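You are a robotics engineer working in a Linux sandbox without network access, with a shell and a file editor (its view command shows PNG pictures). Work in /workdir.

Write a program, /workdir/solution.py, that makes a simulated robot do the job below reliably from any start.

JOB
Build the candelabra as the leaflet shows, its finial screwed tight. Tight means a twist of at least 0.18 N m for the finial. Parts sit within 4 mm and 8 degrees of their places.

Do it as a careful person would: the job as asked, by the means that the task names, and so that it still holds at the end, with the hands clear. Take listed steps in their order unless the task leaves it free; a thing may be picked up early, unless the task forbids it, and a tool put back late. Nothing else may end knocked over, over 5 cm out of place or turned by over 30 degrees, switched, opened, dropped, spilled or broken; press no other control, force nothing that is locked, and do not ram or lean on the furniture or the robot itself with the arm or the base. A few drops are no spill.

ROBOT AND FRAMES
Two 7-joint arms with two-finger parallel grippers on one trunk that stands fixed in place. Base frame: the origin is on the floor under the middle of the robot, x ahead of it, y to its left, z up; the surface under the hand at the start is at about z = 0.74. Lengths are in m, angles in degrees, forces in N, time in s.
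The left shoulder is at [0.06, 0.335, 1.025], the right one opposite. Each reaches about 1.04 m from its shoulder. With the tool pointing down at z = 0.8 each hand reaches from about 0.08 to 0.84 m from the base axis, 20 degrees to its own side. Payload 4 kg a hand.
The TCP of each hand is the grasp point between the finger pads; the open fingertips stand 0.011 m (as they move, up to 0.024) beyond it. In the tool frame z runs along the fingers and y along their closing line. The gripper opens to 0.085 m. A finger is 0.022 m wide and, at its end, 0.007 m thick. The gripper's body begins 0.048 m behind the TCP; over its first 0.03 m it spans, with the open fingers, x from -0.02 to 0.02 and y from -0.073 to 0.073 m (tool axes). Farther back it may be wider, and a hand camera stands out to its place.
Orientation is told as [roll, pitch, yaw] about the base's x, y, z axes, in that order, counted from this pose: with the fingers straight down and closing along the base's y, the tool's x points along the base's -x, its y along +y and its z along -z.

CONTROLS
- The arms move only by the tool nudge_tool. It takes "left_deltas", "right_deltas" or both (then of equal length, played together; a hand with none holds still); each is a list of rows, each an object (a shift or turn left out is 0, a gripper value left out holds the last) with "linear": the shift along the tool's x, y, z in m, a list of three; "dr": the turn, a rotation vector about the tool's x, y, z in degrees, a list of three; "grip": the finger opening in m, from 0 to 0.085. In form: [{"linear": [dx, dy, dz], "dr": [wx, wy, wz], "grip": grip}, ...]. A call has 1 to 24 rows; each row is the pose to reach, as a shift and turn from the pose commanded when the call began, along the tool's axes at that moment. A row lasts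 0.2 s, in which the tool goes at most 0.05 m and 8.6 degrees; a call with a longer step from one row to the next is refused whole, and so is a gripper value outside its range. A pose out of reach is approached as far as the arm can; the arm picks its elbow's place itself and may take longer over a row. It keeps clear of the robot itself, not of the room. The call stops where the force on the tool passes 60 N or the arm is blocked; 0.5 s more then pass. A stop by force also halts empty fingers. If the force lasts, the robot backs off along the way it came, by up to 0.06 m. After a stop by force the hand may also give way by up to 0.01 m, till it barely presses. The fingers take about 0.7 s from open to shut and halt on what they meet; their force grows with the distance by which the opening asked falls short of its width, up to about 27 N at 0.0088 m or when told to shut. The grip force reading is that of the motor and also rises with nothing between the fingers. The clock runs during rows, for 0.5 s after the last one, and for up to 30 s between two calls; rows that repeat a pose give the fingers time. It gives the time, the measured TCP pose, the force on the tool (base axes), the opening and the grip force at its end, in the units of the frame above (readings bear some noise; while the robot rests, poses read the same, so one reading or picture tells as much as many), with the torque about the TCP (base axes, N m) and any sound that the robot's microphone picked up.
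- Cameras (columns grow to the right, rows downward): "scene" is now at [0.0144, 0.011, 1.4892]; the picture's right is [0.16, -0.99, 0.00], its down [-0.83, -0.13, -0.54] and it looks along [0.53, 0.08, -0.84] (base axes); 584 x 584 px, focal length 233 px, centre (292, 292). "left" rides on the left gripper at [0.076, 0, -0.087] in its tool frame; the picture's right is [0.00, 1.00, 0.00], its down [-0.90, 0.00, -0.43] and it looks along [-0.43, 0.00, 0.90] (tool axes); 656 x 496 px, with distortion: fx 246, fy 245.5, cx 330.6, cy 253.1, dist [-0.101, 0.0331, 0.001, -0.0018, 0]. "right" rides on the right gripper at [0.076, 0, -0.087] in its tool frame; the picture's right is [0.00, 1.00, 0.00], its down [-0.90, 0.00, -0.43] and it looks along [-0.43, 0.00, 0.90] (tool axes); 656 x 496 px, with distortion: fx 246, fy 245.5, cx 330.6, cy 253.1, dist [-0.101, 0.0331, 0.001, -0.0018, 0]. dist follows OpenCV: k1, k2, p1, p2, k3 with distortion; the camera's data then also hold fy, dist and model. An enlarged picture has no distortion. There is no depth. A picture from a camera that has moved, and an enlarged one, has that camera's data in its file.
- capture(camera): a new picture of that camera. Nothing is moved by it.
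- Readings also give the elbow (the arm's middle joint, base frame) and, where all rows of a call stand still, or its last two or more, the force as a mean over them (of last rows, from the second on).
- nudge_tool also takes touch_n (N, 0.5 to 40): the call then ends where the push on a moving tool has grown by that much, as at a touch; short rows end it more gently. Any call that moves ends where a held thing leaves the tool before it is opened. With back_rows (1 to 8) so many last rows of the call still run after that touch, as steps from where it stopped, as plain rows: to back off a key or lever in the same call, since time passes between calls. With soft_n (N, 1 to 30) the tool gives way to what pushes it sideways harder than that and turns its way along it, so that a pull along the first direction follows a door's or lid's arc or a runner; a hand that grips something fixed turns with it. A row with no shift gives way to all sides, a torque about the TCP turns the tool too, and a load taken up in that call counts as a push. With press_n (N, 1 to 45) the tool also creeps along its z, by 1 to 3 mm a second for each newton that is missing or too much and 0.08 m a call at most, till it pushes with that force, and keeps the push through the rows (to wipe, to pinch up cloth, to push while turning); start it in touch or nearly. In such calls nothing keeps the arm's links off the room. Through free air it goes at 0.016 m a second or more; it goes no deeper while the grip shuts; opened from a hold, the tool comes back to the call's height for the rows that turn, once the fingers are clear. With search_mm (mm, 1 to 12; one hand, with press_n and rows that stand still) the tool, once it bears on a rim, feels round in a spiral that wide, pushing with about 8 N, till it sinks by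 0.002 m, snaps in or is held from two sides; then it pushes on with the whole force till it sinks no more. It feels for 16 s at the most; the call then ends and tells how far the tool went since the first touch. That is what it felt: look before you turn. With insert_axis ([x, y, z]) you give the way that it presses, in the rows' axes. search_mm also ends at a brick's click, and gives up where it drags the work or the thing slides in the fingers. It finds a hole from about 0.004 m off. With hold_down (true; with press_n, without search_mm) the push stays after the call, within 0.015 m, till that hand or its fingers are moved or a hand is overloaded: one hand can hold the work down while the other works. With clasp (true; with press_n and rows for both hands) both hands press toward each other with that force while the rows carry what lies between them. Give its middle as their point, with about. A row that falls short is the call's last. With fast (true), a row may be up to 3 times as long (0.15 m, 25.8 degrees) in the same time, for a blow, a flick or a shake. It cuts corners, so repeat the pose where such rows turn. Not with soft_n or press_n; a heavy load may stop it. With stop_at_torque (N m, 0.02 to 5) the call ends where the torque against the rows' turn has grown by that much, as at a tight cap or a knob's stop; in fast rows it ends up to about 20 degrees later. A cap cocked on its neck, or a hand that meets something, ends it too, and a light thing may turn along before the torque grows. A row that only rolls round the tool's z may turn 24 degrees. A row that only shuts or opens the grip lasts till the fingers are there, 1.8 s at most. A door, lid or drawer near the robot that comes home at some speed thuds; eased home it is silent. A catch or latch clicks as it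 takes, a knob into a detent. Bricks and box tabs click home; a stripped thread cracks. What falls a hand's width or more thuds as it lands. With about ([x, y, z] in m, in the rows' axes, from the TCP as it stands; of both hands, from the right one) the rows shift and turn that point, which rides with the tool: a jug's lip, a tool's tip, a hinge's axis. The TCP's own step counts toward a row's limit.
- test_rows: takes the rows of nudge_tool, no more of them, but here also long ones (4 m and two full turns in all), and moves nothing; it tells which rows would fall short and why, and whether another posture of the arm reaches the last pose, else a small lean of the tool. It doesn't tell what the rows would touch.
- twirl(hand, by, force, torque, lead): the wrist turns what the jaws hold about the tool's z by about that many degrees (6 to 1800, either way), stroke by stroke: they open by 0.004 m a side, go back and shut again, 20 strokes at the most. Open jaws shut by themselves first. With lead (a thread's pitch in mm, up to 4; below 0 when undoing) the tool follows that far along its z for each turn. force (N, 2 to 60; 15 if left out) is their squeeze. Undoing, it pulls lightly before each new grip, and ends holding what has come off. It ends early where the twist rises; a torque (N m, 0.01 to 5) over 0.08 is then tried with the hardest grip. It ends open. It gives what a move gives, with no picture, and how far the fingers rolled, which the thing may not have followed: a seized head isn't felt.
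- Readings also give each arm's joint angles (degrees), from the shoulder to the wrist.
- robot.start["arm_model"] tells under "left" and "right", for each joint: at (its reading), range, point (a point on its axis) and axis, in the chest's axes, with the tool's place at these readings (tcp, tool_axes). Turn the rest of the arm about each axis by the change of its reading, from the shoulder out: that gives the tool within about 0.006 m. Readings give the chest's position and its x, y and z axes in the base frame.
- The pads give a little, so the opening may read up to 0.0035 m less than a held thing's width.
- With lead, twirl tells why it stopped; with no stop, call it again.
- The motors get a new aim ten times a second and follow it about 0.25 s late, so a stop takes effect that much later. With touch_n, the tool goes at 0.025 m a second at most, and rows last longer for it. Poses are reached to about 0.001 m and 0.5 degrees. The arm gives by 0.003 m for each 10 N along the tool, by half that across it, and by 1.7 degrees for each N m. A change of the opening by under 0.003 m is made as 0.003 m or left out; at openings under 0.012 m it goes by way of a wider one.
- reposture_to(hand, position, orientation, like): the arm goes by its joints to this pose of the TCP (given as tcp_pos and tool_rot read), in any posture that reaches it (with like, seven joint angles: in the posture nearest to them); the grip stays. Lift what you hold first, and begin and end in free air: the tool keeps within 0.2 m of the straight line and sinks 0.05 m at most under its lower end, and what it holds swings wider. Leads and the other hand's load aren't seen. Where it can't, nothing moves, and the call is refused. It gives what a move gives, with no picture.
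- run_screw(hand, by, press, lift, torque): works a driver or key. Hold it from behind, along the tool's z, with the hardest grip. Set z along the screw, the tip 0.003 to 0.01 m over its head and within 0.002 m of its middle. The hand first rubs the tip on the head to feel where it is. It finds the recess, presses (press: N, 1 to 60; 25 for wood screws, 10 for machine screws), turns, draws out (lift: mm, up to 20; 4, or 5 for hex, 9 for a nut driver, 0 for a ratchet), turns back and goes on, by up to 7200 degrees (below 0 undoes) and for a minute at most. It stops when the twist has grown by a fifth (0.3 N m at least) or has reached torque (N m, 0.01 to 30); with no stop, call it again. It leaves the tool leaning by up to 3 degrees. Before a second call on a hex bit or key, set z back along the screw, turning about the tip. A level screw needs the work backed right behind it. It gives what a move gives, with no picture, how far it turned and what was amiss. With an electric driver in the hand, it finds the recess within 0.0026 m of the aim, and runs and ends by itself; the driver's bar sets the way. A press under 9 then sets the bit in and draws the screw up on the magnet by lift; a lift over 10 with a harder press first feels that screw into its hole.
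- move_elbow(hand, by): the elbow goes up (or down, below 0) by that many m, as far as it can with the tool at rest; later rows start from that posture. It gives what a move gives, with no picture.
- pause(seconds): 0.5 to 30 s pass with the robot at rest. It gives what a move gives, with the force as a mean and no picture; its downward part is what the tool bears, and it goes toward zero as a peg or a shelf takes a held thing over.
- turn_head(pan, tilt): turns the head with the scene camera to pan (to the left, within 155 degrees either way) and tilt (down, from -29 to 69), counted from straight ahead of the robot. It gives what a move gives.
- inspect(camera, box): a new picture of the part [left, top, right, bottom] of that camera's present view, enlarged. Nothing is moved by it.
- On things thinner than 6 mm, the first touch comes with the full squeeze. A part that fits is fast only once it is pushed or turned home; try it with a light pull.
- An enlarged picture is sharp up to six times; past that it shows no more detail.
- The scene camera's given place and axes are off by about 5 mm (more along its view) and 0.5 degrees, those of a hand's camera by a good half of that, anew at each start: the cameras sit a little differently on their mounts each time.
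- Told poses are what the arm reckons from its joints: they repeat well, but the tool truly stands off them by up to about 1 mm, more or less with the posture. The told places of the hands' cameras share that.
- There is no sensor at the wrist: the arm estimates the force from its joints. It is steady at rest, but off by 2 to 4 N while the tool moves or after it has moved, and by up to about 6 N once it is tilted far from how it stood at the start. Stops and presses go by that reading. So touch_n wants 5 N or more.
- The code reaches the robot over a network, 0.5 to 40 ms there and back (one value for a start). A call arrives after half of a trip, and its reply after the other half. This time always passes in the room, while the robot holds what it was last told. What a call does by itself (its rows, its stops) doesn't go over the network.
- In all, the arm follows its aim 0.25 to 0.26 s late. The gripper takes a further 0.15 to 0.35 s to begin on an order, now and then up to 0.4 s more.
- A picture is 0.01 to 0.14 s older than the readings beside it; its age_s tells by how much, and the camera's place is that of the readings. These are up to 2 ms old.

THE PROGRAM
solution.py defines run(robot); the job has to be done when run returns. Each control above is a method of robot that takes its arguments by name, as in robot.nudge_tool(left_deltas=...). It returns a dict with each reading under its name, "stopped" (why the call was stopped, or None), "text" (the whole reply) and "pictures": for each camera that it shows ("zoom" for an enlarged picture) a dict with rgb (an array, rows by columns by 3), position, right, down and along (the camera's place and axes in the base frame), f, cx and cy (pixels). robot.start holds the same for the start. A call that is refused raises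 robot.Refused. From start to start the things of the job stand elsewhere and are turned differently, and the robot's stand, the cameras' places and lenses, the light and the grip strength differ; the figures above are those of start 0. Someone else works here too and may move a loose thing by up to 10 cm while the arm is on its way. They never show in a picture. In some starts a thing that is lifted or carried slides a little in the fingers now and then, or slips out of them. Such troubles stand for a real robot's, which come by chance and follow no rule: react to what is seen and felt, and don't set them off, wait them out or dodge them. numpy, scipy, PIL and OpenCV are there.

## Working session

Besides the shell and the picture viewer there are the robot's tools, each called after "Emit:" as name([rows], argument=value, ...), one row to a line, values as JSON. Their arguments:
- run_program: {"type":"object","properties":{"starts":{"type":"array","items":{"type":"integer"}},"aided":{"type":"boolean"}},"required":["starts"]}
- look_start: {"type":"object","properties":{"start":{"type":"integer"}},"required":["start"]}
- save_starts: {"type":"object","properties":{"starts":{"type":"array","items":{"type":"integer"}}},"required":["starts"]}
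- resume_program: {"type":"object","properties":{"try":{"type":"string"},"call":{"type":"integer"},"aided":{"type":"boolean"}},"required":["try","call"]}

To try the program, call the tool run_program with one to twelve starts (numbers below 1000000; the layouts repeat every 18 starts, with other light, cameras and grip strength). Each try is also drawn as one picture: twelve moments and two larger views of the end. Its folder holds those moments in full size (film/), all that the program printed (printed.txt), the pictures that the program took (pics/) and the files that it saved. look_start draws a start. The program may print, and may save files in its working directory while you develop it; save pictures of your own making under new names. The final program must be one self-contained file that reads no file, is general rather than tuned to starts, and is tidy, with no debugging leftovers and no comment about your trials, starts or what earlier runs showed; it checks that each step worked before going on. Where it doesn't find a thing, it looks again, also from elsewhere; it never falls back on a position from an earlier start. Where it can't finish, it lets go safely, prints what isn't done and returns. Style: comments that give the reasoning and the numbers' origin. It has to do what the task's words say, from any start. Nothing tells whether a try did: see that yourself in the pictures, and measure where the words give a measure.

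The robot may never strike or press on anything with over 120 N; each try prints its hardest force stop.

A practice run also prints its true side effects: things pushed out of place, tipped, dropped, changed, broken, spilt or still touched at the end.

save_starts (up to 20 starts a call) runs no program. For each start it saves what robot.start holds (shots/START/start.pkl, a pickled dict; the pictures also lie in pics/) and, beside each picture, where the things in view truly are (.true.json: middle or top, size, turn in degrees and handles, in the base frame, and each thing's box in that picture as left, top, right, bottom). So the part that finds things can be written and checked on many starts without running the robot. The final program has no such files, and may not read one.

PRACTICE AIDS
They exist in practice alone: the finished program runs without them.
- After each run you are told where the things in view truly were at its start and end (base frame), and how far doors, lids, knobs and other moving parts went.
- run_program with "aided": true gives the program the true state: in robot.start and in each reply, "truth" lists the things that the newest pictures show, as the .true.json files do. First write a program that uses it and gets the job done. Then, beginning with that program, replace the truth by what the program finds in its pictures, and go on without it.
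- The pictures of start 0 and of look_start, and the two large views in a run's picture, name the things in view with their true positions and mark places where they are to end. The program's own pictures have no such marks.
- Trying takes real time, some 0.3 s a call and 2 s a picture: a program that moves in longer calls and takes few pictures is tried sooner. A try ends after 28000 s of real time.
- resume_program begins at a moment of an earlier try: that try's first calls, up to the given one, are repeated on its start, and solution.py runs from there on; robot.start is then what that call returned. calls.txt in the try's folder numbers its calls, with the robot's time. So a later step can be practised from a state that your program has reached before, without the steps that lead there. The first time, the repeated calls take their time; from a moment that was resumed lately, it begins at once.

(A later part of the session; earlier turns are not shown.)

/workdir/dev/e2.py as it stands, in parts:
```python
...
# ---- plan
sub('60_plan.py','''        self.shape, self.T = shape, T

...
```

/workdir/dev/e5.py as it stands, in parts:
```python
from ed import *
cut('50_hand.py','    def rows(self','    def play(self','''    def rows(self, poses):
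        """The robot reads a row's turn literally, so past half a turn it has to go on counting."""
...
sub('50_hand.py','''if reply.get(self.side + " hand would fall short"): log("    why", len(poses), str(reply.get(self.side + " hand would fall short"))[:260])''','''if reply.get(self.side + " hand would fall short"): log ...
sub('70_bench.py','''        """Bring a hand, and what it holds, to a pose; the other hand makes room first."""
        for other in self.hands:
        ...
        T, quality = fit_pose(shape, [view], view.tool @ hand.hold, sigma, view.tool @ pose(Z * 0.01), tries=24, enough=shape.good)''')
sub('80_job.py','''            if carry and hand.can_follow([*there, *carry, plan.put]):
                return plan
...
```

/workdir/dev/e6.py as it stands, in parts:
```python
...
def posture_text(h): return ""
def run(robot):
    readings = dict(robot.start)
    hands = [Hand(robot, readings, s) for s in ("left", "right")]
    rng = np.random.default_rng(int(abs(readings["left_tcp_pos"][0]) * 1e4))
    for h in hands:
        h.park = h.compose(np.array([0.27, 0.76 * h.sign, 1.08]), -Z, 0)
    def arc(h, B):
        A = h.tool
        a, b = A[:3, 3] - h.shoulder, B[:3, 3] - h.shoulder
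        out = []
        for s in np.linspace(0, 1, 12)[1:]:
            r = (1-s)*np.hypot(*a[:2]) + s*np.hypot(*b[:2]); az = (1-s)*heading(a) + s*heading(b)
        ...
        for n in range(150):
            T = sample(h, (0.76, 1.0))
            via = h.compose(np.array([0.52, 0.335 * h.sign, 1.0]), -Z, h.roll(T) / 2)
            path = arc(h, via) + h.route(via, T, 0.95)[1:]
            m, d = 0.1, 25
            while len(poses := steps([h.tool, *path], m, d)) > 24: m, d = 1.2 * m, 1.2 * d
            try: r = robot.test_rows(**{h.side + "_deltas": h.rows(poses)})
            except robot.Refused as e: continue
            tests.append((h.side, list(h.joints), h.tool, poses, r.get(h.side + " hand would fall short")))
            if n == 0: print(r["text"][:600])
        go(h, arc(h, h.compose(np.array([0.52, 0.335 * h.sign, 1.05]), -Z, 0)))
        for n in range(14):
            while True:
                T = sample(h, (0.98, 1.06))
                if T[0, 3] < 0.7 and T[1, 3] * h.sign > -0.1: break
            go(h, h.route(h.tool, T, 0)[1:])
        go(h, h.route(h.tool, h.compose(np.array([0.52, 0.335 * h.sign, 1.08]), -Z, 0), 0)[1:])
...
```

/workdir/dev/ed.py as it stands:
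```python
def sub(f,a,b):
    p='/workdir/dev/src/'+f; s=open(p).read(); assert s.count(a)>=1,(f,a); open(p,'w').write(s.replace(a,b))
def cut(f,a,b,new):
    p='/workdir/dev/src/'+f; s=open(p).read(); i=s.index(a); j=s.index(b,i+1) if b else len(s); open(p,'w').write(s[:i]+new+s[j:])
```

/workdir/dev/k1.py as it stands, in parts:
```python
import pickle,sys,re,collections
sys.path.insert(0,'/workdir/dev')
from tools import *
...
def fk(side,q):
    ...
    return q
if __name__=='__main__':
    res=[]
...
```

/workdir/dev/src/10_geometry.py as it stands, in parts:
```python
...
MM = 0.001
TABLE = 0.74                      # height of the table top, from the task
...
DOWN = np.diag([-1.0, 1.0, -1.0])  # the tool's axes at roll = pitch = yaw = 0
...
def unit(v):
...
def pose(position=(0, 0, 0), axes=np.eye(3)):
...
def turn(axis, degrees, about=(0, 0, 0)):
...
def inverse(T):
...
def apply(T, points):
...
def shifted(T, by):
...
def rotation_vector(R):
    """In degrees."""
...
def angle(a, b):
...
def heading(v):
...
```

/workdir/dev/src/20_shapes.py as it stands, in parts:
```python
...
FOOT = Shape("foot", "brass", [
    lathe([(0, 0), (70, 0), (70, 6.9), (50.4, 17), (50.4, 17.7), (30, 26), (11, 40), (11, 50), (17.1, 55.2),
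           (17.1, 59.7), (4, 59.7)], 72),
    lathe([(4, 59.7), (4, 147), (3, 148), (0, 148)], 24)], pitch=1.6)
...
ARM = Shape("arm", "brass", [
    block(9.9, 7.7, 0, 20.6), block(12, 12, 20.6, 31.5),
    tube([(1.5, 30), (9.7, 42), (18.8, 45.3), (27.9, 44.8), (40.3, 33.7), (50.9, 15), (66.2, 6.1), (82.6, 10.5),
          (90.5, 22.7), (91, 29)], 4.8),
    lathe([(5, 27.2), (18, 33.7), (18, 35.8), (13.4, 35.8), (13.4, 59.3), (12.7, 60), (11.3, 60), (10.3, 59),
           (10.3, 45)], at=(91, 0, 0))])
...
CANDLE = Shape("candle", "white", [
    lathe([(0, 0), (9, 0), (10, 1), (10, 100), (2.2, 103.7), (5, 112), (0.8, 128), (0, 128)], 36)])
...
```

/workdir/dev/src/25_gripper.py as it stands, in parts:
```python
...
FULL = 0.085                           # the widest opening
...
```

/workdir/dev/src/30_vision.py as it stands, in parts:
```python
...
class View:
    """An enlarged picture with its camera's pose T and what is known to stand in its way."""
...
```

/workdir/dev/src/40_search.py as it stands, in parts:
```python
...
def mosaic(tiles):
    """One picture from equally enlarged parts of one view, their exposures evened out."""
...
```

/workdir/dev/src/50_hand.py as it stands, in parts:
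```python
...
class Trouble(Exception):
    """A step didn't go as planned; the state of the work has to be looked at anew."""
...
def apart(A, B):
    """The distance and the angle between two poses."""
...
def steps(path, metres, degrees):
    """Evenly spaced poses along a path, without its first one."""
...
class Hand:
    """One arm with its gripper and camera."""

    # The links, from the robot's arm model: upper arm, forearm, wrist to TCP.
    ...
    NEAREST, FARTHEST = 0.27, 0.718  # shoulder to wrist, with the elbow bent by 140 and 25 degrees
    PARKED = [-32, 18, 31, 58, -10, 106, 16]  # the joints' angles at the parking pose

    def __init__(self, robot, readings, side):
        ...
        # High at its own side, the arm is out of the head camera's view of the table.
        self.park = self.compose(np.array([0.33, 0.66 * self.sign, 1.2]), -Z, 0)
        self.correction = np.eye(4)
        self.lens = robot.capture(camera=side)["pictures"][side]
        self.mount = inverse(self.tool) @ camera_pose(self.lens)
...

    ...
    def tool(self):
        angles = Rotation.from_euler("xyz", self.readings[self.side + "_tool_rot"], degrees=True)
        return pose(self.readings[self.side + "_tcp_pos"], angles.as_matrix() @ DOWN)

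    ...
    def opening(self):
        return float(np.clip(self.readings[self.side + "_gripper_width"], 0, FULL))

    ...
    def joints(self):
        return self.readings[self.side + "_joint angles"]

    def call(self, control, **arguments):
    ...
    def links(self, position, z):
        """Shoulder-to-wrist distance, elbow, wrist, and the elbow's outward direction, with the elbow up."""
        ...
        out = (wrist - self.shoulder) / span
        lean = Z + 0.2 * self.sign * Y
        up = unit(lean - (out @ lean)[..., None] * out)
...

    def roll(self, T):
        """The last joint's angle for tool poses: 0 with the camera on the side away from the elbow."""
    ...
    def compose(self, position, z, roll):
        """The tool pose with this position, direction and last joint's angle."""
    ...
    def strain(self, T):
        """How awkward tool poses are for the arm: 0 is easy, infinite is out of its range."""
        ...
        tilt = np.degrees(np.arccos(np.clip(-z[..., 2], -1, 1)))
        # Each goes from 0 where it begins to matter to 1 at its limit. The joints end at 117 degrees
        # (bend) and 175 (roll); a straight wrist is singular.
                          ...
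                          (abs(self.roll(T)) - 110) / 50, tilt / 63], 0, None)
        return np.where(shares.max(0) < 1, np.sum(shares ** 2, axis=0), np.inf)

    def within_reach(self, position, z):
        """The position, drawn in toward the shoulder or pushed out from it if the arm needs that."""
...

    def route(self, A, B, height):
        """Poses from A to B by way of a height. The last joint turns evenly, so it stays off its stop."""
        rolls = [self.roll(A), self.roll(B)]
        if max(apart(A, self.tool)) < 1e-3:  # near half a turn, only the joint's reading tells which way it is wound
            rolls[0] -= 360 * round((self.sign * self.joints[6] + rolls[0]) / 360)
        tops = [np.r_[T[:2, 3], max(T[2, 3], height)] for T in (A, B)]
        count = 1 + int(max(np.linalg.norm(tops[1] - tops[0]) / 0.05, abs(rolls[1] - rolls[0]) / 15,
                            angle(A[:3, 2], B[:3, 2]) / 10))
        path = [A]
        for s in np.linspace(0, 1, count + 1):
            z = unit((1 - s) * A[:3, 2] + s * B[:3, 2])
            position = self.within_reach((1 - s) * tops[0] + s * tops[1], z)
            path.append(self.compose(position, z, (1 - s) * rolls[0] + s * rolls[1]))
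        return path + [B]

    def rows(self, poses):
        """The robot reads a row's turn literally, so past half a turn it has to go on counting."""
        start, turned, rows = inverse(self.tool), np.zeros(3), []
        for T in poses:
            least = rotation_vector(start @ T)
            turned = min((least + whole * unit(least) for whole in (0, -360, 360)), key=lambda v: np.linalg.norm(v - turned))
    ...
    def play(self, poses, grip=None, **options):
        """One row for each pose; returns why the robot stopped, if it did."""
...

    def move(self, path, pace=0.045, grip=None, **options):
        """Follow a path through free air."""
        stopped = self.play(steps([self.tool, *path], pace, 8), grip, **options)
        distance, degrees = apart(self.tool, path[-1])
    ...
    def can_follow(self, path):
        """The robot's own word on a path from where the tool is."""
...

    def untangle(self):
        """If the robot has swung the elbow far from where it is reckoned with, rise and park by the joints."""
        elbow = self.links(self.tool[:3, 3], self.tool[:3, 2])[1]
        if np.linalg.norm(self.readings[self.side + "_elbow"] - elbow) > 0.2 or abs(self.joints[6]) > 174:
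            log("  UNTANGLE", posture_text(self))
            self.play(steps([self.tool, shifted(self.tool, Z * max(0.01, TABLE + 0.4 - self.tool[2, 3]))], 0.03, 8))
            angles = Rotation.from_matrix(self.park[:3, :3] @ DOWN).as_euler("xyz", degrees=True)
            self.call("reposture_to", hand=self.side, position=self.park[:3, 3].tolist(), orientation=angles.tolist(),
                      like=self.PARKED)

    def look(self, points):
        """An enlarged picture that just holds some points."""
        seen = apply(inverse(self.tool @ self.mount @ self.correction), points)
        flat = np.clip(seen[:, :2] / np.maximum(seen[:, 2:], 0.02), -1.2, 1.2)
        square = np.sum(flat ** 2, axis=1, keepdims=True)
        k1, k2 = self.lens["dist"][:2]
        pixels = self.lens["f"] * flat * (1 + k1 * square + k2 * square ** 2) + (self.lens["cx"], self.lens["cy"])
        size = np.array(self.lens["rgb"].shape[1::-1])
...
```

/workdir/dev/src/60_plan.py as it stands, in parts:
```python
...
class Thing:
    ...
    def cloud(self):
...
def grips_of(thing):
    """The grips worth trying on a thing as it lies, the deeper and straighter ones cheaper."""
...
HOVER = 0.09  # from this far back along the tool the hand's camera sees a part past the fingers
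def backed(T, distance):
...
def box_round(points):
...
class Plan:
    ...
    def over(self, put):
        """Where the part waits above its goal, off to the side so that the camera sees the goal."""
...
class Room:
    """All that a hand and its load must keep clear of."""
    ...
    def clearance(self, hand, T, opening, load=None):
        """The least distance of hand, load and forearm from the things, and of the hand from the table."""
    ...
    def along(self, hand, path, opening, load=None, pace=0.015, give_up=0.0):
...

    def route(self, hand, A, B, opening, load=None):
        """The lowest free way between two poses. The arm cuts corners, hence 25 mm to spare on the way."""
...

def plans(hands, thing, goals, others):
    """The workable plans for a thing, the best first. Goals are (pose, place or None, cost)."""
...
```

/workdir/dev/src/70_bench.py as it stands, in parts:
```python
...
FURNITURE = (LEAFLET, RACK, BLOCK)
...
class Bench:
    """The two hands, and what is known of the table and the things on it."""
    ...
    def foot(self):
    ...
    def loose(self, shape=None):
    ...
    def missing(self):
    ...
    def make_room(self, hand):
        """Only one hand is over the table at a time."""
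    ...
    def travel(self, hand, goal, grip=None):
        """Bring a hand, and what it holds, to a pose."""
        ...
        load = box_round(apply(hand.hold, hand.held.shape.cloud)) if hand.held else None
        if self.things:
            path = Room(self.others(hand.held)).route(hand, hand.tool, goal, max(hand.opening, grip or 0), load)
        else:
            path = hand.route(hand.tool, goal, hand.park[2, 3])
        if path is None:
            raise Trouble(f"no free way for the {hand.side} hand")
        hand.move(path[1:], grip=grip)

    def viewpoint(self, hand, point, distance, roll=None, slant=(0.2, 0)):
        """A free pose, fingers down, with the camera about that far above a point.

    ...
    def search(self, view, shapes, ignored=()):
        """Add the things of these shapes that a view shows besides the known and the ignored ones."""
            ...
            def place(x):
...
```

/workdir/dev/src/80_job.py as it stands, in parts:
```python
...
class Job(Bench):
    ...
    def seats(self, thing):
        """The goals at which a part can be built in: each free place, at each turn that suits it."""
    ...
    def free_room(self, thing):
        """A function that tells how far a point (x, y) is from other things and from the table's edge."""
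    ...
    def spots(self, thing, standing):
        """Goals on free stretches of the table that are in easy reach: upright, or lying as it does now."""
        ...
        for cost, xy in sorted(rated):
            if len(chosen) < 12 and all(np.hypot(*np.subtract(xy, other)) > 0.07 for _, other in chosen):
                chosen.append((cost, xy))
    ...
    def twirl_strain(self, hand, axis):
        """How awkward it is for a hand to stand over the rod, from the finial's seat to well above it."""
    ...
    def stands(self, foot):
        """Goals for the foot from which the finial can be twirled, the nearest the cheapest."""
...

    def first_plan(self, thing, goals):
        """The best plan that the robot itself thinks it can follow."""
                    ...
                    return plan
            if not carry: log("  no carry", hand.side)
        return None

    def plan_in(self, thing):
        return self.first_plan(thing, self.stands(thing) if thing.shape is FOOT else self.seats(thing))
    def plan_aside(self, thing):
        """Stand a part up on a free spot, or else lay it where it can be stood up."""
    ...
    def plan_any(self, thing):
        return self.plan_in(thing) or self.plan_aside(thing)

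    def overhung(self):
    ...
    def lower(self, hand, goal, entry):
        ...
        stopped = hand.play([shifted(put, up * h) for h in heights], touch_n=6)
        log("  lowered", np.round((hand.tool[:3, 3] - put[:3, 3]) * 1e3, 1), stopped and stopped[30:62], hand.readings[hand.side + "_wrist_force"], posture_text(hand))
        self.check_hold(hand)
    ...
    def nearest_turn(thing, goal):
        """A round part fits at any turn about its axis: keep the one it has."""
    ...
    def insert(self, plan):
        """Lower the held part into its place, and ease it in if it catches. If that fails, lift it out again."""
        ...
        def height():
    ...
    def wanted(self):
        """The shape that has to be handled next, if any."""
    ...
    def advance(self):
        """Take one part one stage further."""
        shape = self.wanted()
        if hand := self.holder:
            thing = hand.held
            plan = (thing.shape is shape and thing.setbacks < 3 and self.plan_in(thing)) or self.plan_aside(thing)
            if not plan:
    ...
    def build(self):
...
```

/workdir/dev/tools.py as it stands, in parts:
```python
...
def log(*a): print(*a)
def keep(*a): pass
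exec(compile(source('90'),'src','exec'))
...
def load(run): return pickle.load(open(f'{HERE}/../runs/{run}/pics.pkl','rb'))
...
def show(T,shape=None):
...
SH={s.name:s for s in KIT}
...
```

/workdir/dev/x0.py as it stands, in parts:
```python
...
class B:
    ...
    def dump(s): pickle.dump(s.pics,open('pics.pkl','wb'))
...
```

```bash
cd /workdir; cat > dev/mklay.py <<'EOF'
from tools import *
import tools
L={}
for s in (1,2,4,5,6,7,8,9,11,13,14,16):
    P=load(f'006_start{s}'); v=View(mosaic([P[f's{k}'] for k in range(6)]),np.eye(4))
    b=Bench.__new__(Bench); b.things=[]; b.table=None
    tools.log=lambda *a:None
    b.search(v,FURNITURE); b.search(v,b.missing())
    L[s]=([(t.shape.name,t.T) for t in b.things],b.table); print(s,[m.name for m in b.missing()],flush=True)
for s,r in ((0,'009_start0/state32'),(3,'016_start3/state32'),(10,'009_start10/state32')):
    st=pickle.load(open(f'/workdir/runs/{r}.pkl','rb')); L[s]=(st['things'],st['table'])
pickle.dump(L,open('/workdir/dev/layouts.pkl','wb'))
EOF
cat > dev/dry.py <<'EOF'
"""Dry run of the planner: no vision, the robot replaced by min-norm IK."""
import sys,os,traceback
os.environ['OMP_NUM_THREADS']=os.environ['OPENBLAS_NUM_THREADS']='1'
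sys.path.insert(0,'/workdir/dev')
import tools
from tools import *
import k1
cv2.setNumThreads(1)
LIM=np.array(k1.model['left']['range']); 
def track(side,q,T):
    q=np.array(q,float)
    for _ in range(25):
        E,J,P=k1.fk(side,q); e=np.r_[T[:3,3]-E[:3,3],np.radians(rotation_vector(T[:3,:3]@E[:3,:3].T))]
        if np.linalg.norm(e)<3e-4: break
        d=np.degrees(J.T@np.linalg.solve(J@J.T+1e-3*np.eye(6),e)); q=np.clip(q+d*min(1,15/abs(d).max()),LIM[:,0],LIM[:,1])
    return q,np.linalg.norm(e[:3])<0.004 and np.linalg.norm(e[3:])<0.03,P
class Fake:
    class Refused(Exception): pass
    def __init__(s):
        s.q={k:np.array(k1.model[k]['at']) for k in('left','right')}; s.T={k:k1.fk(k,s.q[k])[0] for k in s.q}; s.w={k:FULL for k in s.q}; s.t=0; s.width=0.03; s.start=s.read(); s.resets=0
    def read(s,stopped=None):
        r={'time':s.t,'stopped':stopped}
        for k in s.q:
            r[k+'_tcp_pos']=s.T[k][:3,3].copy(); r[k+'_tool_rot']=Rotation.from_matrix(s.T[k][:3,:3]@DOWN).as_euler('xyz',degrees=True)
            r[k+'_gripper_width']=s.w[k]; r[k+'_joint angles']=np.round(s.q[k]).tolist(); r[k+'_elbow']=k1.fk(k,s.q[k])[2][3]; r[k+'_wrist_force']=0
        return r
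    def capture(s,camera):
        T=s.T[camera]; return {'pictures':{camera:dict(position=T[:3,3],right=T[:3,0],down=T[:3,1],along=T[:3,2])}}
    def run(s,side,rows):
        q,T0,T=s.q[side],s.T[side],s.T[side]
        for n,r in enumerate(rows):
            N=T0@pose(r.get('linear',(0,0,0)),Rotation.from_rotvec(r.get('dr',(0,0,0)),degrees=True).as_matrix())
            for S in steps([T,N],0.04,10):
                q2,ok,P=track(side,q,S)
                if np.linalg.norm(P[5]-(0.06,-0.335*(1 if side=='left' else -1),1.025))<0.15: return q,T,f'(row {n}/{len(rows)} other arm'
                if not ok: return q2,k1.fk(side,q2)[0],f'(row {n}/{len(rows)} short {np.round(q2)}'
                q=q2
            T=N
        return q,T,None
    def test_rows(s,**k):
        (name,rows),=k.items(); side=name[:-7]; return {side+' hand would fall short':s.run(side,rows)[2]}
    def nudge_tool(s,**k):
        name=[n for n in k if n.endswith('deltas')][0]; side,rows=name[:-7],k[name]
        s.q[side],s.T[side],why=s.run(side,rows); s.t+=0.5+0.2*len(rows)
        if why: tools.log('   FAKE',why)
        for r in rows:
            if 'grip' in r: s.w[side]=r['grip'] or s.width
        return s.read()
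    def twirl(s,**k): return s.read('torque')
    def turn_head(s,**k): return s.read()
    def reposture_to(s,hand,position,orientation,like):
        T=pose(position,Rotation.from_euler('xyz',orientation,degrees=True).as_matrix()@DOWN)
        s.q[hand],s.T[hand]=track(hand,like,T)[0],T; s.resets+=1; return s.read()
    def move_elbow(s,hand,by):
        q=s.q[hand]; T=s.T[hand]; s.resets+=1
        for _ in range(200):
            E,J,P=k1.fk(hand,q); n=np.linalg.svd(J)[2][-1]; dz=k1.fk(hand,q+n*0.1)[2][3,2]-P[3,2]
            q2,ok,P2=track(hand,q+np.sign(dz)*n*2,T)
            if not ok or P2[3,2]<=P[3,2]: break
            q=q2
        s.q[hand]=q; return s.read()
class Dry(Job):
    def prepare(j):
        for h in j.hands: j.travel(h,h.park)
        things,j.table=j.layout; j.things=[Thing(SH[n],T.copy()) for n,T in things]; j.places[0].part=j.loose(FOOT)[0]
        j.foot.T=pose(np.r_[j.foot.T[:2,3],TABLE])
    def survey(j):
        for h in j.hands: j.travel(h,h.park)
        return []
    def sweep(j,*a): pass
    def close_look(j,hand,thing): return True
    def in_hand(j,*a): return True
    def measure(j,*a,**k): pass
    def examine(j,views,place):
        if place.part: place.part.T=j.nearest_turn(place.part,place.T)
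        return True
    def audit(j): pass
    def lower(j,hand,goal,entry):
        put=goal@inverse(hand.hold); hand.move([shifted(put,Z*(entry+0.02)),put],0.03)
    def first_plan(j,*a,**k):
        p=Job.first_plan(j,*a,**k)
        if p: j.robot.width=p.grip.width
        return p
Hand.look=lambda *a:None
LAY=pickle.load(open('/workdir/dev/layouts.pkl','rb'))
def perturbed(layout,seed):
    """Shuffle the loose things about and shift the whole a little."""
    rng=np.random.default_rng(seed); things=[Thing(SH[n],T.copy()) for n,T in layout[0]]
    for t in things:
        if t.shape in FURNITURE or t.shape is CANDLE or t.cloud[:,2].min()>TABLE+0.003: continue
        tree=cKDTree(np.concatenate([o.cloud for o in things if o is not t])[:,:2])
        for _ in range(20):
            T=pose(along(rng.uniform(0,360))*rng.uniform(0,0.02 if t.shape is FOOT else 0.08))@turn(Z,rng.uniform(0,360),t.middle)@t.T; c=apply(T,t.shape.cloud)
            if tree.query(c[:,:2])[0].min()>0.012 and c[:,0].min()>0.24 and c[:,0].max()<0.9 and abs(c[:,1]).max()<0.62: t.T=T; break
    return [(t.shape.name,t.T) for t in things],layout[1]
def dry(s,verbose=False):
    lines=[]; r=Fake()
    def lg(*a):
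        lines.append(f'{r.t:.0f} '+' '.join(map(str,a)))
        if verbose: print(lines[-1],flush=True)
    tools.log=lg; tools.checkpoint=lambda j:None; tools.posture_text=lambda h:str(h.joints); tools.print=lambda *a:lg(*a)
    j=Dry(r); j.layout=LAY[s%18] if s<18 else perturbed(LAY[s%18],s); t=time.process_time()
    try: j.build()
    except Exception: lg(traceback.format_exc())
    open(f'/tmp/dry{s}.txt','w').write('\n'.join(lines)+'\n')
    n=lambda w:sum(w in l for l in lines)
    print(s,'built',len(j.built),'picks',n('gripped'),'trouble',n('TROUBLE'),'why',n('why'),'nocarry',n('no carry'),'resets',r.resets,'t',round(r.t),'cpu',round(time.process_time()-t),'EXC' if n('Traceback') else '',flush=True)
    return j
if __name__=='__main__':
    import multiprocessing
    def f(s): dry(s)
    with multiprocessing.Pool(2) as p: p.map(f,[int(a) for a in sys.argv[1:]] or sorted(LAY),1)
EOF
cd dev; time python3 mklay.py
```

```text
1 []
2 []
4 []
5 []
6 []
7 []
8 []
9 []
11 []
13 []
14 []
16 []
real	2m43.514s
user	2m43.359s
sys	0m0.378s
```

```bash
cd /workdir/dev; cat > /tmp/e.py <<'EOF'
import sys; sys.path.insert(0,'/workdir/dev')
from ed import *
f='50_hand.py'
sub(f,"PARKED = [-32, 18, 31, 58, -10, 106, 16]","PARKED = [-68, 27, 0, 59, 0, 94, 0]")
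sub(f,"np.array([0.33, 0.66 * self.sign, 1.2])","np.array([0.25, 0.8 * self.sign, 1.12])")
sub(f,"lean = Z + 0.2 * self.sign * Y","lean = Z + 0.05 * self.sign * Y")
cut(f,"        # Each goes from 0 where","        return np.where(shares",'''        stoop = np.degrees(np.arcsin(np.sum(unit(elbow - self.shoulder) * unit((wrist - self.shoulder) * (1, 1, 0)), axis=-1)))
        across = np.linalg.norm(wrist - self.shoulder * (1, -1, 1), axis=-1)
        # Each goes from 0 where it begins to matter to 1 at its limit. The joints end at 117 degrees
        # (bend) and 175 (roll). A straight wrist is singular, and so is an upright upper arm. The
        # wrist needs room to draw back without meeting the trunk or the other shoulder.
        shares = np.clip([(span - 0.68) / (self.FARTHEST - 0.68), (0.33 - span) / (0.33 - self.NEAREST),
                          (bend - 95) / 16, (40 - bend) / 22, (twist - 55) / 35, (15 - stoop) / 25,
                          (abs(self.roll(T)) - 110) / 50, tilt / 63,
                          (0.24 - wrist[..., 0]) / 0.1, (0.36 - across) / 0.1], 0, None)
''')
cut(f,"    def route(self, A, B, height):","    def rows(self",'''    def route(self, A, B, height):
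        """Poses from A to B by way of a height.

        The wrist goes round the shoulder, not past it, where the arm would flip over. The last
        joint turns evenly, so it stays off its stop.
        """
        ends = []
        for T in (A, B):
            offset = T[:3, 3] - self.WRIST * T[:3, 2] - self.shoulder
            ends.append(np.r_[np.hypot(*offset[:2]), heading(offset), max(T[2, 3], height), self.roll(T), T[:3, 2]])
        if max(apart(A, self.tool)) < 1e-3:  # near half a turn, only the joint's reading tells which way it is wound
            ends[0][3] -= 360 * round((self.sign * self.joints[6] + ends[0][3]) / 360)
        path = [A]
        for level, bearing, top, roll, *z in np.linspace(*ends, 2 + int(max(abs(ends[1] - ends[0]) / (0.05, 6, 0.05, 15, *[0.15] * 3)))):
            z = unit(z)
            position = np.r_[(self.shoulder + level * along(bearing) + self.WRIST * z)[:2], top]
            path.append(self.compose(self.within_reach(position, z), z, roll))
        return path + [B]

''')
cut(f,"    def untangle(self):","    def look(self",'''    def untangle(self):
        """The elbow drifts aside with every move, so it is raised again. A flipped or wound-up arm parks by its joints."""
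        def elbow_astray():
            return np.linalg.norm(self.readings[self.side + "_elbow"] - self.links(self.tool[:3, 3], self.tool[:3, 2])[1])

        if elbow_astray() > 0.07:
            log("  ELBOW", posture_text(self))
            self.call("move_elbow", hand=self.side, by=0.3)
            log("     to", posture_text(self))
        if elbow_astray() > 0.15 or np.any(np.abs(self.joints) > (130, 126, 120, 145, 130, 117, 174)):
            log("  UNTANGLE", posture_text(self))
            self.play(steps([self.tool, shifted(self.tool, Z * max(0.01, self.park[2, 3] - self.tool[2, 3]))], 0.03, 8))
            angles = Rotation.from_matrix(self.park[:3, :3] @ DOWN).as_euler("xyz", degrees=True)
            self.call("reposture_to", hand=self.side, position=self.park[:3, 3].tolist(), orientation=angles.tolist(),
                      like=self.PARKED)

''')
f='80_job.py'
cut(f,"    def first_plan(self","    def plan_in(self",'''    def onward(self, thing, goals):
        """The goals on the table from which a standing part could be built in, with the cost of that added."""
        if not goals:
            return []
        grips = [grip for grip in grips_of(Thing(thing.shape, goals[0][0])) if grip.fine]
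        tools = np.array([grip.tool for grip in grips])
        picks, puts = (np.array([g[0] for g in some])[:, None] @ tools for some in (goals, self.seats(thing)))
        costs = np.min([(hand.strain(picks) + hand.strain(puts).min(0) + [grip.cost for grip in grips]).min(1)
                        for hand in self.hands], axis=0)
        return [(T, None, cost + more) for (T, _, cost), more in zip(goals, costs) if np.isfinite(more)]

    def first_plan(self, thing, goals, onward=False):
        """The best plan that the robot itself thinks it can follow; with `onward`, one that leads on to a place."""
        others = self.others(thing)
        room = Room(others)
        for plan in itertools.islice(plans(self.hands, thing, self.onward(thing, goals) if onward else goals, others), 30):
            hand, lift = plan.hand, plan.lift(plan.pick)
            if onward and not next(plans(self.hands, Thing(thing.shape, plan.goal), self.seats(thing), others), None):
                log("  no onward")
                continue
            if hand.held is thing:
                there, start = [], hand.tool
            elif there := Room(self.things).route(hand, hand.tool, backed(plan.pick, HOVER), plan.opening):
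                there, start = [*there[1:], plan.pick, lift[0]], lift[1]
            else:
                log("  no way there", hand.side)
                continue
            load = box_round(apply(inverse(plan.grip.tool), thing.shape.cloud))
            carry = room.route(hand, start, plan.over(plan.put), plan.grip.width, load)
            if carry:
                self.make_room(hand)
                if hand.can_follow([*there, *carry, plan.put, backed(plan.put, HOVER)]):
                    return plan
            if not carry: log("  no carry", hand.side)
        return None

''')
sub(f,"return self.plan_in(thing) or self.plan_aside(thing)\n","return self.plan_in(thing) or self.first_plan(thing, self.spots(thing, True), True) or self.plan_aside(thing)\n")
sub(f,'''        shape = self.wanted()
        if hand := self.holder:''','''        shape = self.wanted()
        for hand in self.hands:
            hand.untangle()
        if hand := self.holder:''')
EOF
python3 /tmp/e.py; sed -i 's/^def keep(\*a): pass/def keep(*a): pass\ndef checkpoint(*a): pass\ndef posture_text(h): return ""/' tools.py; timeout 570 python3 dry.py 0 1 2 3
```

```text
0 built 16 picks 16 trouble 0 why 0 nocarry 0 resets 7 t 300 cpu 26 
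2 built 3 picks 3 trouble 8 why 0 nocarry 0 resets 3 t 74 cpu 8 EXC
1 built 16 picks 17 trouble 0 why 0 nocarry 4 resets 2 t 310 cpu 37 
3 built 7 picks 16 trouble 0 why 0 nocarry 0 resets 5 t 228 cpu 239 
```

```bash
cd /workdir/dev; grep -v gripped /tmp/dry2.txt | cut -c1-170 | uniq | head -16; echo; grep -v gripped /tmp/dry3.txt | cut -c1-170 | uniq -c | grep -v -E "ELBOW| to \[-?[0-9]+\.0," | sed -n 14,34p; python3 -c "
from tools import *
L=pickle.load(open('layouts.pkl','rb'))
for n,T in L[3][0]: print(n,show(T,SH[n]))"
```

```text
15 plan ball left tilt 30 30 roll -114 -101 open 0.067 0.067 cost 1.23 to [ 0.529 -0.01   0.8  ] True rise 0.008
22 plan ball left tilt 30 30 roll -114 -101 open 0.067 0.067 cost 0.76 to [ 0.529 -0.01   0.8  ] True rise 0.008
33   ELBOW [-6.0, 41.0, -37.0, 92.0, -7.0, 42.0, 73.0]
33      to [18.0, 35.0, 3.0, 93.0, -41.0, 51.0, 101.0]
38 plan hub right tilt 30 30 roll -43 -119 open 0.078 0.078 cost 1.46 to [ 0.529 -0.01   0.85 ] True rise 0.008
44 plan hub right tilt 30 30 roll -43 -119 open 0.078 0.078 cost 0.97 to [ 0.529 -0.01   0.85 ] True rise 0.008
57   ELBOW [-40.0, 34.0, 60.0, 58.0, -29.0, 101.0, 22.0]
57      to [-66.0, 27.0, 5.0, 57.0, -2.0, 96.0, 3.0]
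57 plan finial right tilt 31 57 roll -75 116 open 0.044 0.044 cost 2.83 to [0.61 0.19 0.74] False rise 0.008
59 plan finial right tilt 31 57 roll -75 116 open 0.044 0.044 cost 2.7 to [0.61 0.19 0.74] False rise 0.008
74   ELBOW [-5.0, 85.0, -69.0, 53.0, 13.0, 56.0, 84.0]
74      to [17.0, 69.0, 4.0, 54.0, -65.0, 72.0, 119.0]
74 TROUBLE no free way for the right hand
74 Traceback (most recent call last):
  File "/workdir/dev/dry.py", line 103, in dry
    try: j.build()

      1 103 plan arm right tilt 2 0 roll 108 97 open 0.028 0.028 cost 0.27 to [ 0.467 -0.015  0.856] True rise 0.008
      1 115 plan arm right tilt 19 20 roll 12 2 open 0.028 0.028 cost 1.0 to [ 0.438 -0.015  0.856] True rise 0.008
      1 118 plan arm right tilt 19 20 roll 12 2 open 0.028 0.028 cost 0.8 to [ 0.438 -0.015  0.856] True rise 0.008
     30 128   no onward
      1 128 plan arm right tilt 2 2 roll 57 56 open 0.028 0.028 cost 0.49 to [ 0.567 -0.413  0.741] False rise 0.008
     30 131   no onward
      1 131 plan arm right tilt 2 2 roll 57 56 open 0.028 0.028 cost 0.3 to [ 0.567 -0.413  0.741] False rise 0.008
     30 141   no onward
      1 141 plan arm right tilt 2 2 roll 56 56 open 0.028 0.028 cost 0.12 to [ 0.567 -0.413  0.741] False rise 0.008
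     30 142   no onward
      1 142 plan arm right tilt 2 2 roll 56 56 open 0.028 0.028 cost 0.12 to [ 0.567 -0.413  0.741] False rise 0.008
     30 152   no onward
      1 152 plan arm right tilt 2 2 roll 56 56 open 0.028 0.028 cost 0.12 to [ 0.567 -0.413  0.741] False rise 0.008
     30 152   no onward
      1 152 plan arm right tilt 2 2 roll 56 56 open 0.028 0.028 cost 0.12 to [ 0.567 -0.413  0.741] False rise 0.008
     30 162   no onward
      1 162 plan arm right tilt 2 2 roll 56 56 open 0.028 0.028 cost 0.12 to [ 0.567 -0.413  0.741] False rise 0.008
     30 163   no onward
      1 163 plan arm right tilt 2 2 roll 56 56 open 0.028 0.028 cost 0.12 to [ 0.567 -0.413  0.741] False rise 0.008
     30 172   no onward
      1 172 plan arm right tilt 2 2 roll 56 56 open 0.028 0.028 cost 0.12 to [ 0.567 -0.413  0.741] False rise 0.008
leaflet [ 773.3 -293.2  872.5] yaw -3.6 tilt 0.1
rack [ 405.3 -260.   753.9] yaw -1.6 tilt 0.4
block [527.  334.9 755.4] yaw 5.7 tilt 0.1
foot [ 4.522e+02 -4.000e-01  8.140e+02] yaw 0.0 tilt 0.0
candle [439.4 326.1 810.1] yaw -0.0 tilt 0.4
candle [497.2 331.9 810. ] yaw -0.0 tilt 0.3
candle [554.7 337.7 809.7] yaw 0.0 tilt 0.4
candle [612.3 343.4 809.6] yaw -0.0 tilt 0.3
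hub [445.4 130.6 752.8] yaw 31.4 tilt 0.2
dish [631.9  52.9 748.5] yaw -3.0 tilt 0.2
dish [579.5 245.7 748.5] yaw -6.0 tilt 0.2
dish [614.2 451.1 748.4] yaw 6.0 tilt 0.1
dish [419.9 487.2 748.3] yaw 6.0 tilt 0.2
arm [ 592.4 -280.2  764.4] yaw -111.5 tilt 1.6
arm [ 275.5 -190.9  763.2] yaw -104.3 tilt 1.3
arm [290.7 -18.  762.1] yaw -15.9 tilt 2.2
arm [611.1 -25.2 768.2] yaw -177.2 tilt 2.6
finial [357.6 223.3 751.9] yaw 146.8 tilt 88.1
ball [444.3 232.9 765. ] yaw 6.2 tilt 0.1
```

```bash
cd /workdir/dev; cat > dbg.py <<'EOF'
from dry import *
def explain(room,hand,A,B,opening,load=None):
    ends = [room.clearance(hand, T, opening, load) for T in (A, B)]; print('ends',np.round(ends,3),np.round(A[:3,3],3),np.round(A[:3,2],2),round(hand.roll(A)),'->',np.round(B[:3,3],3),np.round(B[:3,2],2),round(hand.roll(B)))
    for height in max(A[2, 3], B[2, 3]) + np.array([-1, 0, 0.06, 0.15]):
        path = hand.route(A, B, height); poses = steps(path, 0.02, 10)
        st=np.isfinite(hand.strain(np.array(poses[1:-1] or [B])))
        sl=[room.clearance(hand,T,opening,load)-min(0.025, *(end - 2 * MM + 0.3 * apart(T, E)[0] for end, E in zip(ends, (A, B)))) for T in poses]
        print(round(height,2),''.join('.x'[int(not s)] for s in st),''.join('.x'[int(s<0)] for s in sl),round(min(sl),3))
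R=Room.route; N=[0]
def route(room,*a):
    p=R(room,*a)
    if p is None and N[0]<int(sys.argv[2]): N[0]+=1; explain(room,*a)
    return p
Room.route=route
dry(int(sys.argv[1]))
EOF
python3 dbg.py 2 1; python3 dbg.py 1 2
```

```text
ends [0.022 0.03 ] [0.631 0.1   0.835] [-0.19  0.82 -0.54] 117 -> [ 0.25 -0.8   1.12] [-0. -0. -1.] 0
0.12 .................................................... xxxxxx................................................ -0.012
1.12 ..................................xxxxxxxxxxxxxxxxx............. xx................................................................ -0.003
1.18 ..............................xxxxxxxxxxxxxxxxxxxxxxxxxxxxxxxxxx..... xxx.................................................................... -0.004
1.27 ..............................xxxxxxxxxxxxxxxxxxxxxxxxxxxxxxxxxxxxxxx..... xxx......................................................................... -0.008
2 built 3 picks 3 trouble 8 why 0 nocarry 0 resets 3 t 74 cpu 8 EXC
ends [0.03  0.024] [0.25 0.8  1.12] [ 0.  0. -1.] 0 -> [0.73  0.216 0.853] [ 0.01  0.   -1.  ] 11
0.12 .......................................... ................................xx.......... -0.003
1.12 ................................................... ...............................................xxxxx. -0.01
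1.18 ......xxxxxxxxxxxxxxxxxxxxxxxxxxxxxxxx................. ...................................................xxxxx. -0.012
1.27 ....xxxxxxxxxxxxxxxxxxxxxxxxxxxxxxxxxxxx.................... ........................................................xxxxx. -0.015
ends [0.03  0.024] [0.25 0.8  1.12] [ 0.  0. -1.] 0 -> [0.73  0.216 0.853] [ 0.01  0.   -1.  ] 11
0.12 .......................................... ................................xx.......... -0.003
1.12 ................................................... ...............................................xxxxx. -0.01
1.18 ......xxxxxxxxxxxxxxxxxxxxxxxxxxxxxxxx................. ...................................................xxxxx. -0.012
1.27 ....xxxxxxxxxxxxxxxxxxxxxxxxxxxxxxxxxxxx.................... ........................................................xxxxx. -0.015
1 built 16 picks 17 trouble 0 why 0 nocarry 4 resets 2 t 310 cpu 32 
```

```bash
cd /workdir/dev; cat > /tmp/e.py <<'EOF'
import sys; sys.path.insert(0,'/workdir/dev')
from ed import *
f='60_plan.py'
cut(f,"    def route(self, hand, A, B","def plans(",'''    def routes(self, hand, A, B, opening, load=None):
        """The free ways between two poses as rows, the lowest first.

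        The arm follows 0.25 s late and cuts corners by about half a row, so narrow ways get short rows.
        """
        ends = [self.clearance(hand, T, opening, load) for T in (A, B)]
        for spare, widening in ((0.025, 0.3), (0.012, 0.1)):
            for height in np.arange(min(A[2, 3], B[2, 3]), TABLE + 0.46, 0.035):
                path = hand.route(A, B, height)
                if all(self.clearance(hand, T, opening, load)
                       > min(spare, *(end - 2 * MM + widening * apart(T, E)[0] for end, E in zip(ends, (A, B))))
                       for T in steps(path, 0.02, 10)):
                    yield steps(path, 1.8 * spare, 8)


''')
f='50_hand.py'
sub(f,'''    def move(self, path, pace=0.045, grip=None, **options):
        """Follow a path through free air."""
        stopped = self.play(steps([self.tool, *path], pace, 8), grip, **options)''','''    def move(self, path, pace=None, grip=None, **options):
        """Follow a path through free air, at so many metres a row or else with a row for each pose."""
        stopped = self.play(steps([self.tool, *path], pace, 8) if pace else path, grip, **options)''')
f='70_bench.py'
cut(f,"        if self.things:\n            path = Room","    def viewpoint",'''        if self.things:
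            routes = Room(self.others(hand.held)).routes(hand, hand.tool, goal, max(hand.opening, grip or 0), load)
            path = next(filter(hand.can_follow, itertools.islice(routes, 8)), None)
        else:
            path = steps(hand.route(hand.tool, goal, hand.park[2, 3]), 0.045, 8)
        if path is None:
            raise Trouble(f"no free way for the {hand.side} hand")
        hand.move(path, grip=grip)

''')
f='80_job.py'
sub(f,'''            elif there := Room(self.things).route(hand, hand.tool, backed(plan.pick, HOVER), plan.opening):
                there, start = [*there[1:], plan.pick''','''            elif there := next(Room(self.things).routes(hand, hand.tool, backed(plan.pick, HOVER), plan.opening), None):
                there, start = [*there, plan.pick''')
sub(f,"carry = room.route(hand, start, plan.over(plan.put), plan.grip.width, load)","carry = next(room.routes(hand, start, plan.over(plan.put), plan.grip.width, load), None)")
sub(f,"hand.can_follow([*there, *carry, plan.put","hand.can_follow([*there, start, *carry, plan.put")
cut(f,"    def onward(self","    def first_plan(self",'''    def onward(self, thing, goals):
        """The goals on the table from which a standing part could be built in, with the cost of that added."""
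        seats, room = np.array([T for T, _, _ in self.seats(thing)]), Room(self.others(thing))
        poses, costs = np.array([T for T, _, _ in goals]).reshape(-1, 4, 4), np.full(len(goals), np.inf)
        for hand, grip in itertools.product(self.hands, grips_of(Thing(thing.shape, pose()))):
            puts = seats @ grip.tool
            strains = hand.strain(puts)
            for k in np.argsort(strains)[:4 * grip.fine]:
                if np.isfinite(strains[k]) and room.clearance(hand, puts[k], grip.width + 0.009) > 4 * MM:
                    costs = np.minimum(costs, hand.strain(poses @ grip.tool) + strains[k] + grip.cost)
                    break
        return [(T, None, cost + more) for (T, _, cost), more in zip(goals, costs) if np.isfinite(more)]

''')
sub(f,"if len(chosen) < 12 and all(np.hypot(*np.subtract(xy, other)) > 0.07 for _, other in chosen):","if all(np.hypot(*np.subtract(xy, other)) > 0.07 for _, other in chosen):")
EOF
python3 /tmp/e.py; timeout 575 python3 dry.py 2 3 4 5 6 7 8 9
```

```text
2 built 16 picks 16 trouble 0 why 0 nocarry 0 resets 10 t 314 cpu 33 
4 built 1 picks 2 trouble 8 why 0 nocarry 0 resets 0 t 54 cpu 18 
5 built 3 picks 11 trouble 0 why 0 nocarry 0 resets 0 t 144 cpu 33 
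6 built 16 picks 18 trouble 1 why 10 nocarry 0 resets 6 t 323 cpu 40 
7 built 3 picks 11 trouble 0 why 0 nocarry 0 resets 1 t 162 cpu 24 
3 built 7 picks 16 trouble 0 why 0 nocarry 0 resets 2 t 250 cpu 228 
9 built 3 picks 2 trouble 9 why 0 nocarry 0 resets 1 t 51 cpu 7 
8 built 16 picks 17 trouble 0 why 0 nocarry 119 resets 2 t 312 cpu 118 
```

```bash
cd /workdir/dev; for s in 4 5 7 9 6; do echo == $s; grep -v gripped /tmp/dry$s.txt | cut -c1-140 | uniq -c | grep -v -E "ELBOW| to \[-?[0-9]+\.0,| True " | head -7; done; grep -E "plan" /tmp/dry3.txt | sed -n 9,16p | cut -c1-130;  python3 -c "
from tools import *
L=pickle.load(open('layouts.pkl','rb'))
for s in 4,5,7,9:
  for n,T in L[s][0]:
    if n in('foot','finial'): print(s,n,show(T,SH[n]))"
```

```text
== 4
      1 15 plan dish left tilt 0 0 roll 4 -1 open 0.077 0.077 cost 0.78 to [0.53 0.11 0.74] False rise 0.008
      1 21 plan dish left tilt 0 0 roll 4 -1 open 0.077 0.077 cost 0.39 to [0.53 0.11 0.74] False rise 0.008
      1 30 plan arm left tilt 33 58 roll -38 122 open 0.045 0.045 cost 4.0 to [0.644 0.336 0.741] False rise 0.032
      1 33 plan arm left tilt 33 58 roll -38 122 open 0.045 0.045 cost 3.91 to [0.644 0.336 0.741] False rise 0.032
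      1 49 TROUBLE no foot is to be found
      7 54 TROUBLE no foot is to be found
      1 54 built 1
== 5
      1 45 plan finial left tilt 2 2 roll 60 57 open 0.044 0.044 cost 0.83 to [0.625 0.094 0.752] False rise 0.008
      1 46 plan finial left tilt 2 2 roll 60 57 open 0.044 0.044 cost 0.71 to [0.625 0.094 0.752] False rise 0.008
      1 56 plan finial left tilt 2 2 roll 57 57 open 0.044 0.044 cost 0.69 to [0.625 0.094 0.752] False rise 0.008
      1 57 plan finial left tilt 2 2 roll 57 57 open 0.044 0.044 cost 0.69 to [0.625 0.094 0.752] False rise 0.008
      1 66 plan finial left tilt 2 2 roll 57 57 open 0.044 0.044 cost 0.69 to [0.625 0.094 0.752] False rise 0.008
      1 67 plan finial left tilt 2 2 roll 57 57 open 0.044 0.044 cost 0.69 to [0.625 0.094 0.752] False rise 0.008
      1 77 plan finial left tilt 2 2 roll 57 57 open 0.044 0.044 cost 0.69 to [0.625 0.094 0.752] False rise 0.008
== 7
      1 60 plan finial right tilt 1 1 roll 28 27 open 0.044 0.044 cost 1.22 to [ 0.63  -0.152  0.752] False rise 0.008
      1 64 plan finial right tilt 1 1 roll 28 27 open 0.044 0.044 cost 0.83 to [ 0.63  -0.152  0.752] False rise 0.008
      1 74 plan finial right tilt 1 1 roll 27 27 open 0.044 0.044 cost 0.79 to [ 0.63  -0.152  0.752] False rise 0.008
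      1 75 plan finial right tilt 1 1 roll 27 27 open 0.044 0.044 cost 0.79 to [ 0.63  -0.152  0.752] False rise 0.008
      1 84 plan finial right tilt 1 1 roll 27 27 open 0.044 0.044 cost 0.79 to [ 0.63  -0.152  0.752] False rise 0.008
      1 85 plan finial right tilt 1 1 roll 27 27 open 0.044 0.044 cost 0.79 to [ 0.63  -0.152  0.752] False rise 0.008
      2 95 plan finial right tilt 1 1 roll 27 27 open 0.044 0.044 cost 0.79 to [ 0.63  -0.152  0.752] False rise 0.008
== 9
      1 45 TROUBLE no finial can be taken
      8 51 TROUBLE no finial can be taken
      1 51 built 3
== 6
      1 45 plan finial left tilt 0 0 roll -59 -57 open 0.044 0.044 cost 1.8 to [0.609 0.06  0.753] False rise 0.008
      1 48 plan finial left tilt 0 0 roll -59 -57 open 0.044 0.044 cost 1.63 to [0.609 0.06  0.753] False rise 0.008
      1 63 plan finial right tilt 33 57 roll -75 -127 open 0.044 0.044 cost 2.57 to [0.61 0.03 0.74] False rise 0.008
      1 68 plan finial right tilt 33 57 roll -75 -127 open 0.044 0.044 cost 2.06 to [0.61 0.03 0.74] False rise 0.008
      1 92 TWIRL None torque [ 0.3656 -0.0428  0.919 ]
      1 141     why right 21 (row 13/21 short [ 16.  58.  60.  37. -35. 117. -52.]
      1 141     why right 21 (row 13/21 short [ 16.  58.  59.  37. -34. 117. -52.]
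87 plan arm right tilt 3 0 roll -28 3 open 0.028 0.028 cost 0.21 to [ 0.438 -0.015  0.856] True rise 0.008
88 plan arm right tilt 3 0 roll -28 3 open 0.028 0.028 cost 0.09 to [ 0.438 -0.015  0.856] True rise 0.008
100 plan arm right tilt 2 0 roll 108 97 open 0.028 0.028 cost 0.47 to [ 0.467 -0.015  0.856] True rise 0.008
104 plan arm right tilt 2 0 roll 108 97 open 0.028 0.028 cost 0.27 to [ 0.467 -0.015  0.856] True rise 0.008
124 plan arm left tilt 1 0 roll 145 -3 open 0.028 0.028 cost 1.93 to [0.438 0.014 0.856] True rise 0.008
131 plan arm left tilt 1 0 roll 145 -3 open 0.028 0.028 cost 1.3 to [0.438 0.014 0.856] True rise 0.008
150 plan arm right tilt 2 2 roll 57 56 open 0.028 0.028 cost 0.66 to [ 0.567 -0.413  0.741] False rise 0.008
154 plan arm right tilt 2 2 roll 57 56 open 0.028 0.028 cost 0.3 to [ 0.567 -0.413  0.741] False rise 0.008
4 foot [689.2 -24.3 812.8] yaw -6.0 tilt 0.5
4 finial [595.5 377.  751.8] yaw 129.7 tilt 91.6
5 foot [453.9  15.  815.3] yaw -9.0 tilt 0.4
5 finial [672.5 110.2 752. ] yaw 159.4 tilt 88.3
7 foot [520.3  45.4 814.1] yaw -9.0 tilt 0.3
7 finial [ 661.6 -169.6  752.1] yaw 153.8 tilt 89.2
9 foot [611.4  46.4 814.7] yaw -3.0 tilt 0.2
9 finial [803.  338.7 752. ] yaw 128.7 tilt 89.6
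```

```bash
cd /workdir/dev; cat > /tmp/d1.py <<'EOF'
import sys; sys.path.insert(0,'/workdir/dev')
from dry import *
class Stop(Exception): pass
A=Job.advance
def adv(j):
    if len(j.built)==7: raise Stop
    A(j)
Job.advance=adv
j=dry(3)
arm=j.loose(ARM)[0]; print(show(arm.T))
room=Room(j.others(arm)); seat=j.seats(arm)[0][0]; print(show(seat))
for h in j.hands:
    for g in grips_of(arm):
        if g.fine:
            P=seat@g.tool
            if np.isfinite(h.strain(P)): print(h.side,round(g.cost,1),round(angle(P[:3,2],-Z)),round(h.roll(P)),round(float(h.strain(P)),2),round(room.clearance(h,P,g.width+.009)*1e3,1),round(room.clearance(h,shifted(P,Z*.05),g.width)*1e3,1))
def adv(j): raise Stop
Job.advance=adv
j=dry(4); g=j.stands(j.foot); print(len(g),[(np.round(x[0][:2,3],3),round(x[2],2)) for x in g[:3]])
room=j.free_room(j.foot)
for d in (0.03,0.045,0.06,0.09):
    print(d,[(a,round(float(min(j.twirl_strain(h,p) for h in j.hands)),1),round(room(p[:2]),3)) for a in range(120,241,30) for p in [j.foot.T[:3,3]+d*along(a)]])
EOF
python3 /tmp/d1.py
```

```text
3 built 7 picks 7 trouble 0 why 0 nocarry 0 resets 1 t 145 cpu 16 EXC
[ 612.1 -232.   735.3] yaw -111.5 tilt 1.6
[466.8  14.2 855.6] yaw 45.0 tilt 0.0
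left 0.0 0 -97 0.0 8.4 20.3
left 0.3 0 -97 0.0 11.3 21.3
left 0.0 20 -117 0.12 11.7 17.3
left 0.3 20 -116 0.12 15.7 21.8
left 0.0 20 -74 0.1 4.2 24.1
left 0.3 20 -74 0.1 4.2 25.8
left 0.0 35 -127 0.42 11.8 20.1
left 0.3 35 -126 0.41 16.0 27.1
left 0.0 35 -59 0.31 -1.4 22.8
left 0.3 35 -59 0.31 -0.5 22.8
left 0.8 0 83 0.0 8.4 20.3
left 1.1 0 83 0.0 11.3 21.3
left 0.8 20 106 0.1 4.2 24.1
left 1.1 20 106 0.1 4.2 25.8
left 0.8 20 63 0.1 11.7 17.3
left 1.1 20 64 0.1 15.7 21.8
left 0.8 35 121 0.36 -1.4 22.8
left 1.1 35 121 0.36 -0.5 22.8
left 0.8 35 53 0.31 11.8 20.1
left 1.1 35 54 0.31 16.0 27.1
right 0.8 0 2 0.0 8.4 20.3
right 1.1 0 3 0.0 11.3 21.3
right 0.8 20 4 0.24 4.2 24.1
right 1.1 20 4 0.21 4.2 25.8
right 0.8 20 3 0.31 11.7 17.3
right 1.1 20 3 0.45 15.7 21.8
4 built 1 picks 0 trouble 0 why 0 nocarry 0 resets 0 t 15 cpu 0 EXC
40 [(array([ 0.65 , -0.047]), np.float64(0.69)), (array([ 0.645, -0.036]), np.float64(0.71)), (array([ 0.657, -0.056]), np.float64(0.75))]
0.03 [(120, inf, 0.111), (150, inf, 0.105), (180, 0.9, 0.107), (210, 0.7, 0.115), (240, 1.0, 0.118)]
0.045 [(120, inf, 0.1), (150, inf, 0.09), (180, 0.4, 0.095), (210, 0.2, 0.101), (240, 0.5, 0.106)]
0.06 [(120, 0.8, 0.091), (150, 0.5, 0.075), (180, 0.1, 0.082), (210, 0.0, 0.086), (240, 0.1, 0.093)]
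0.09 [(120, 0.1, 0.075), (150, 0.0, 0.045), (180, 0.0, 0.06), (210, 0.0, 0.057), (240, 0.0, 0.073)]
```

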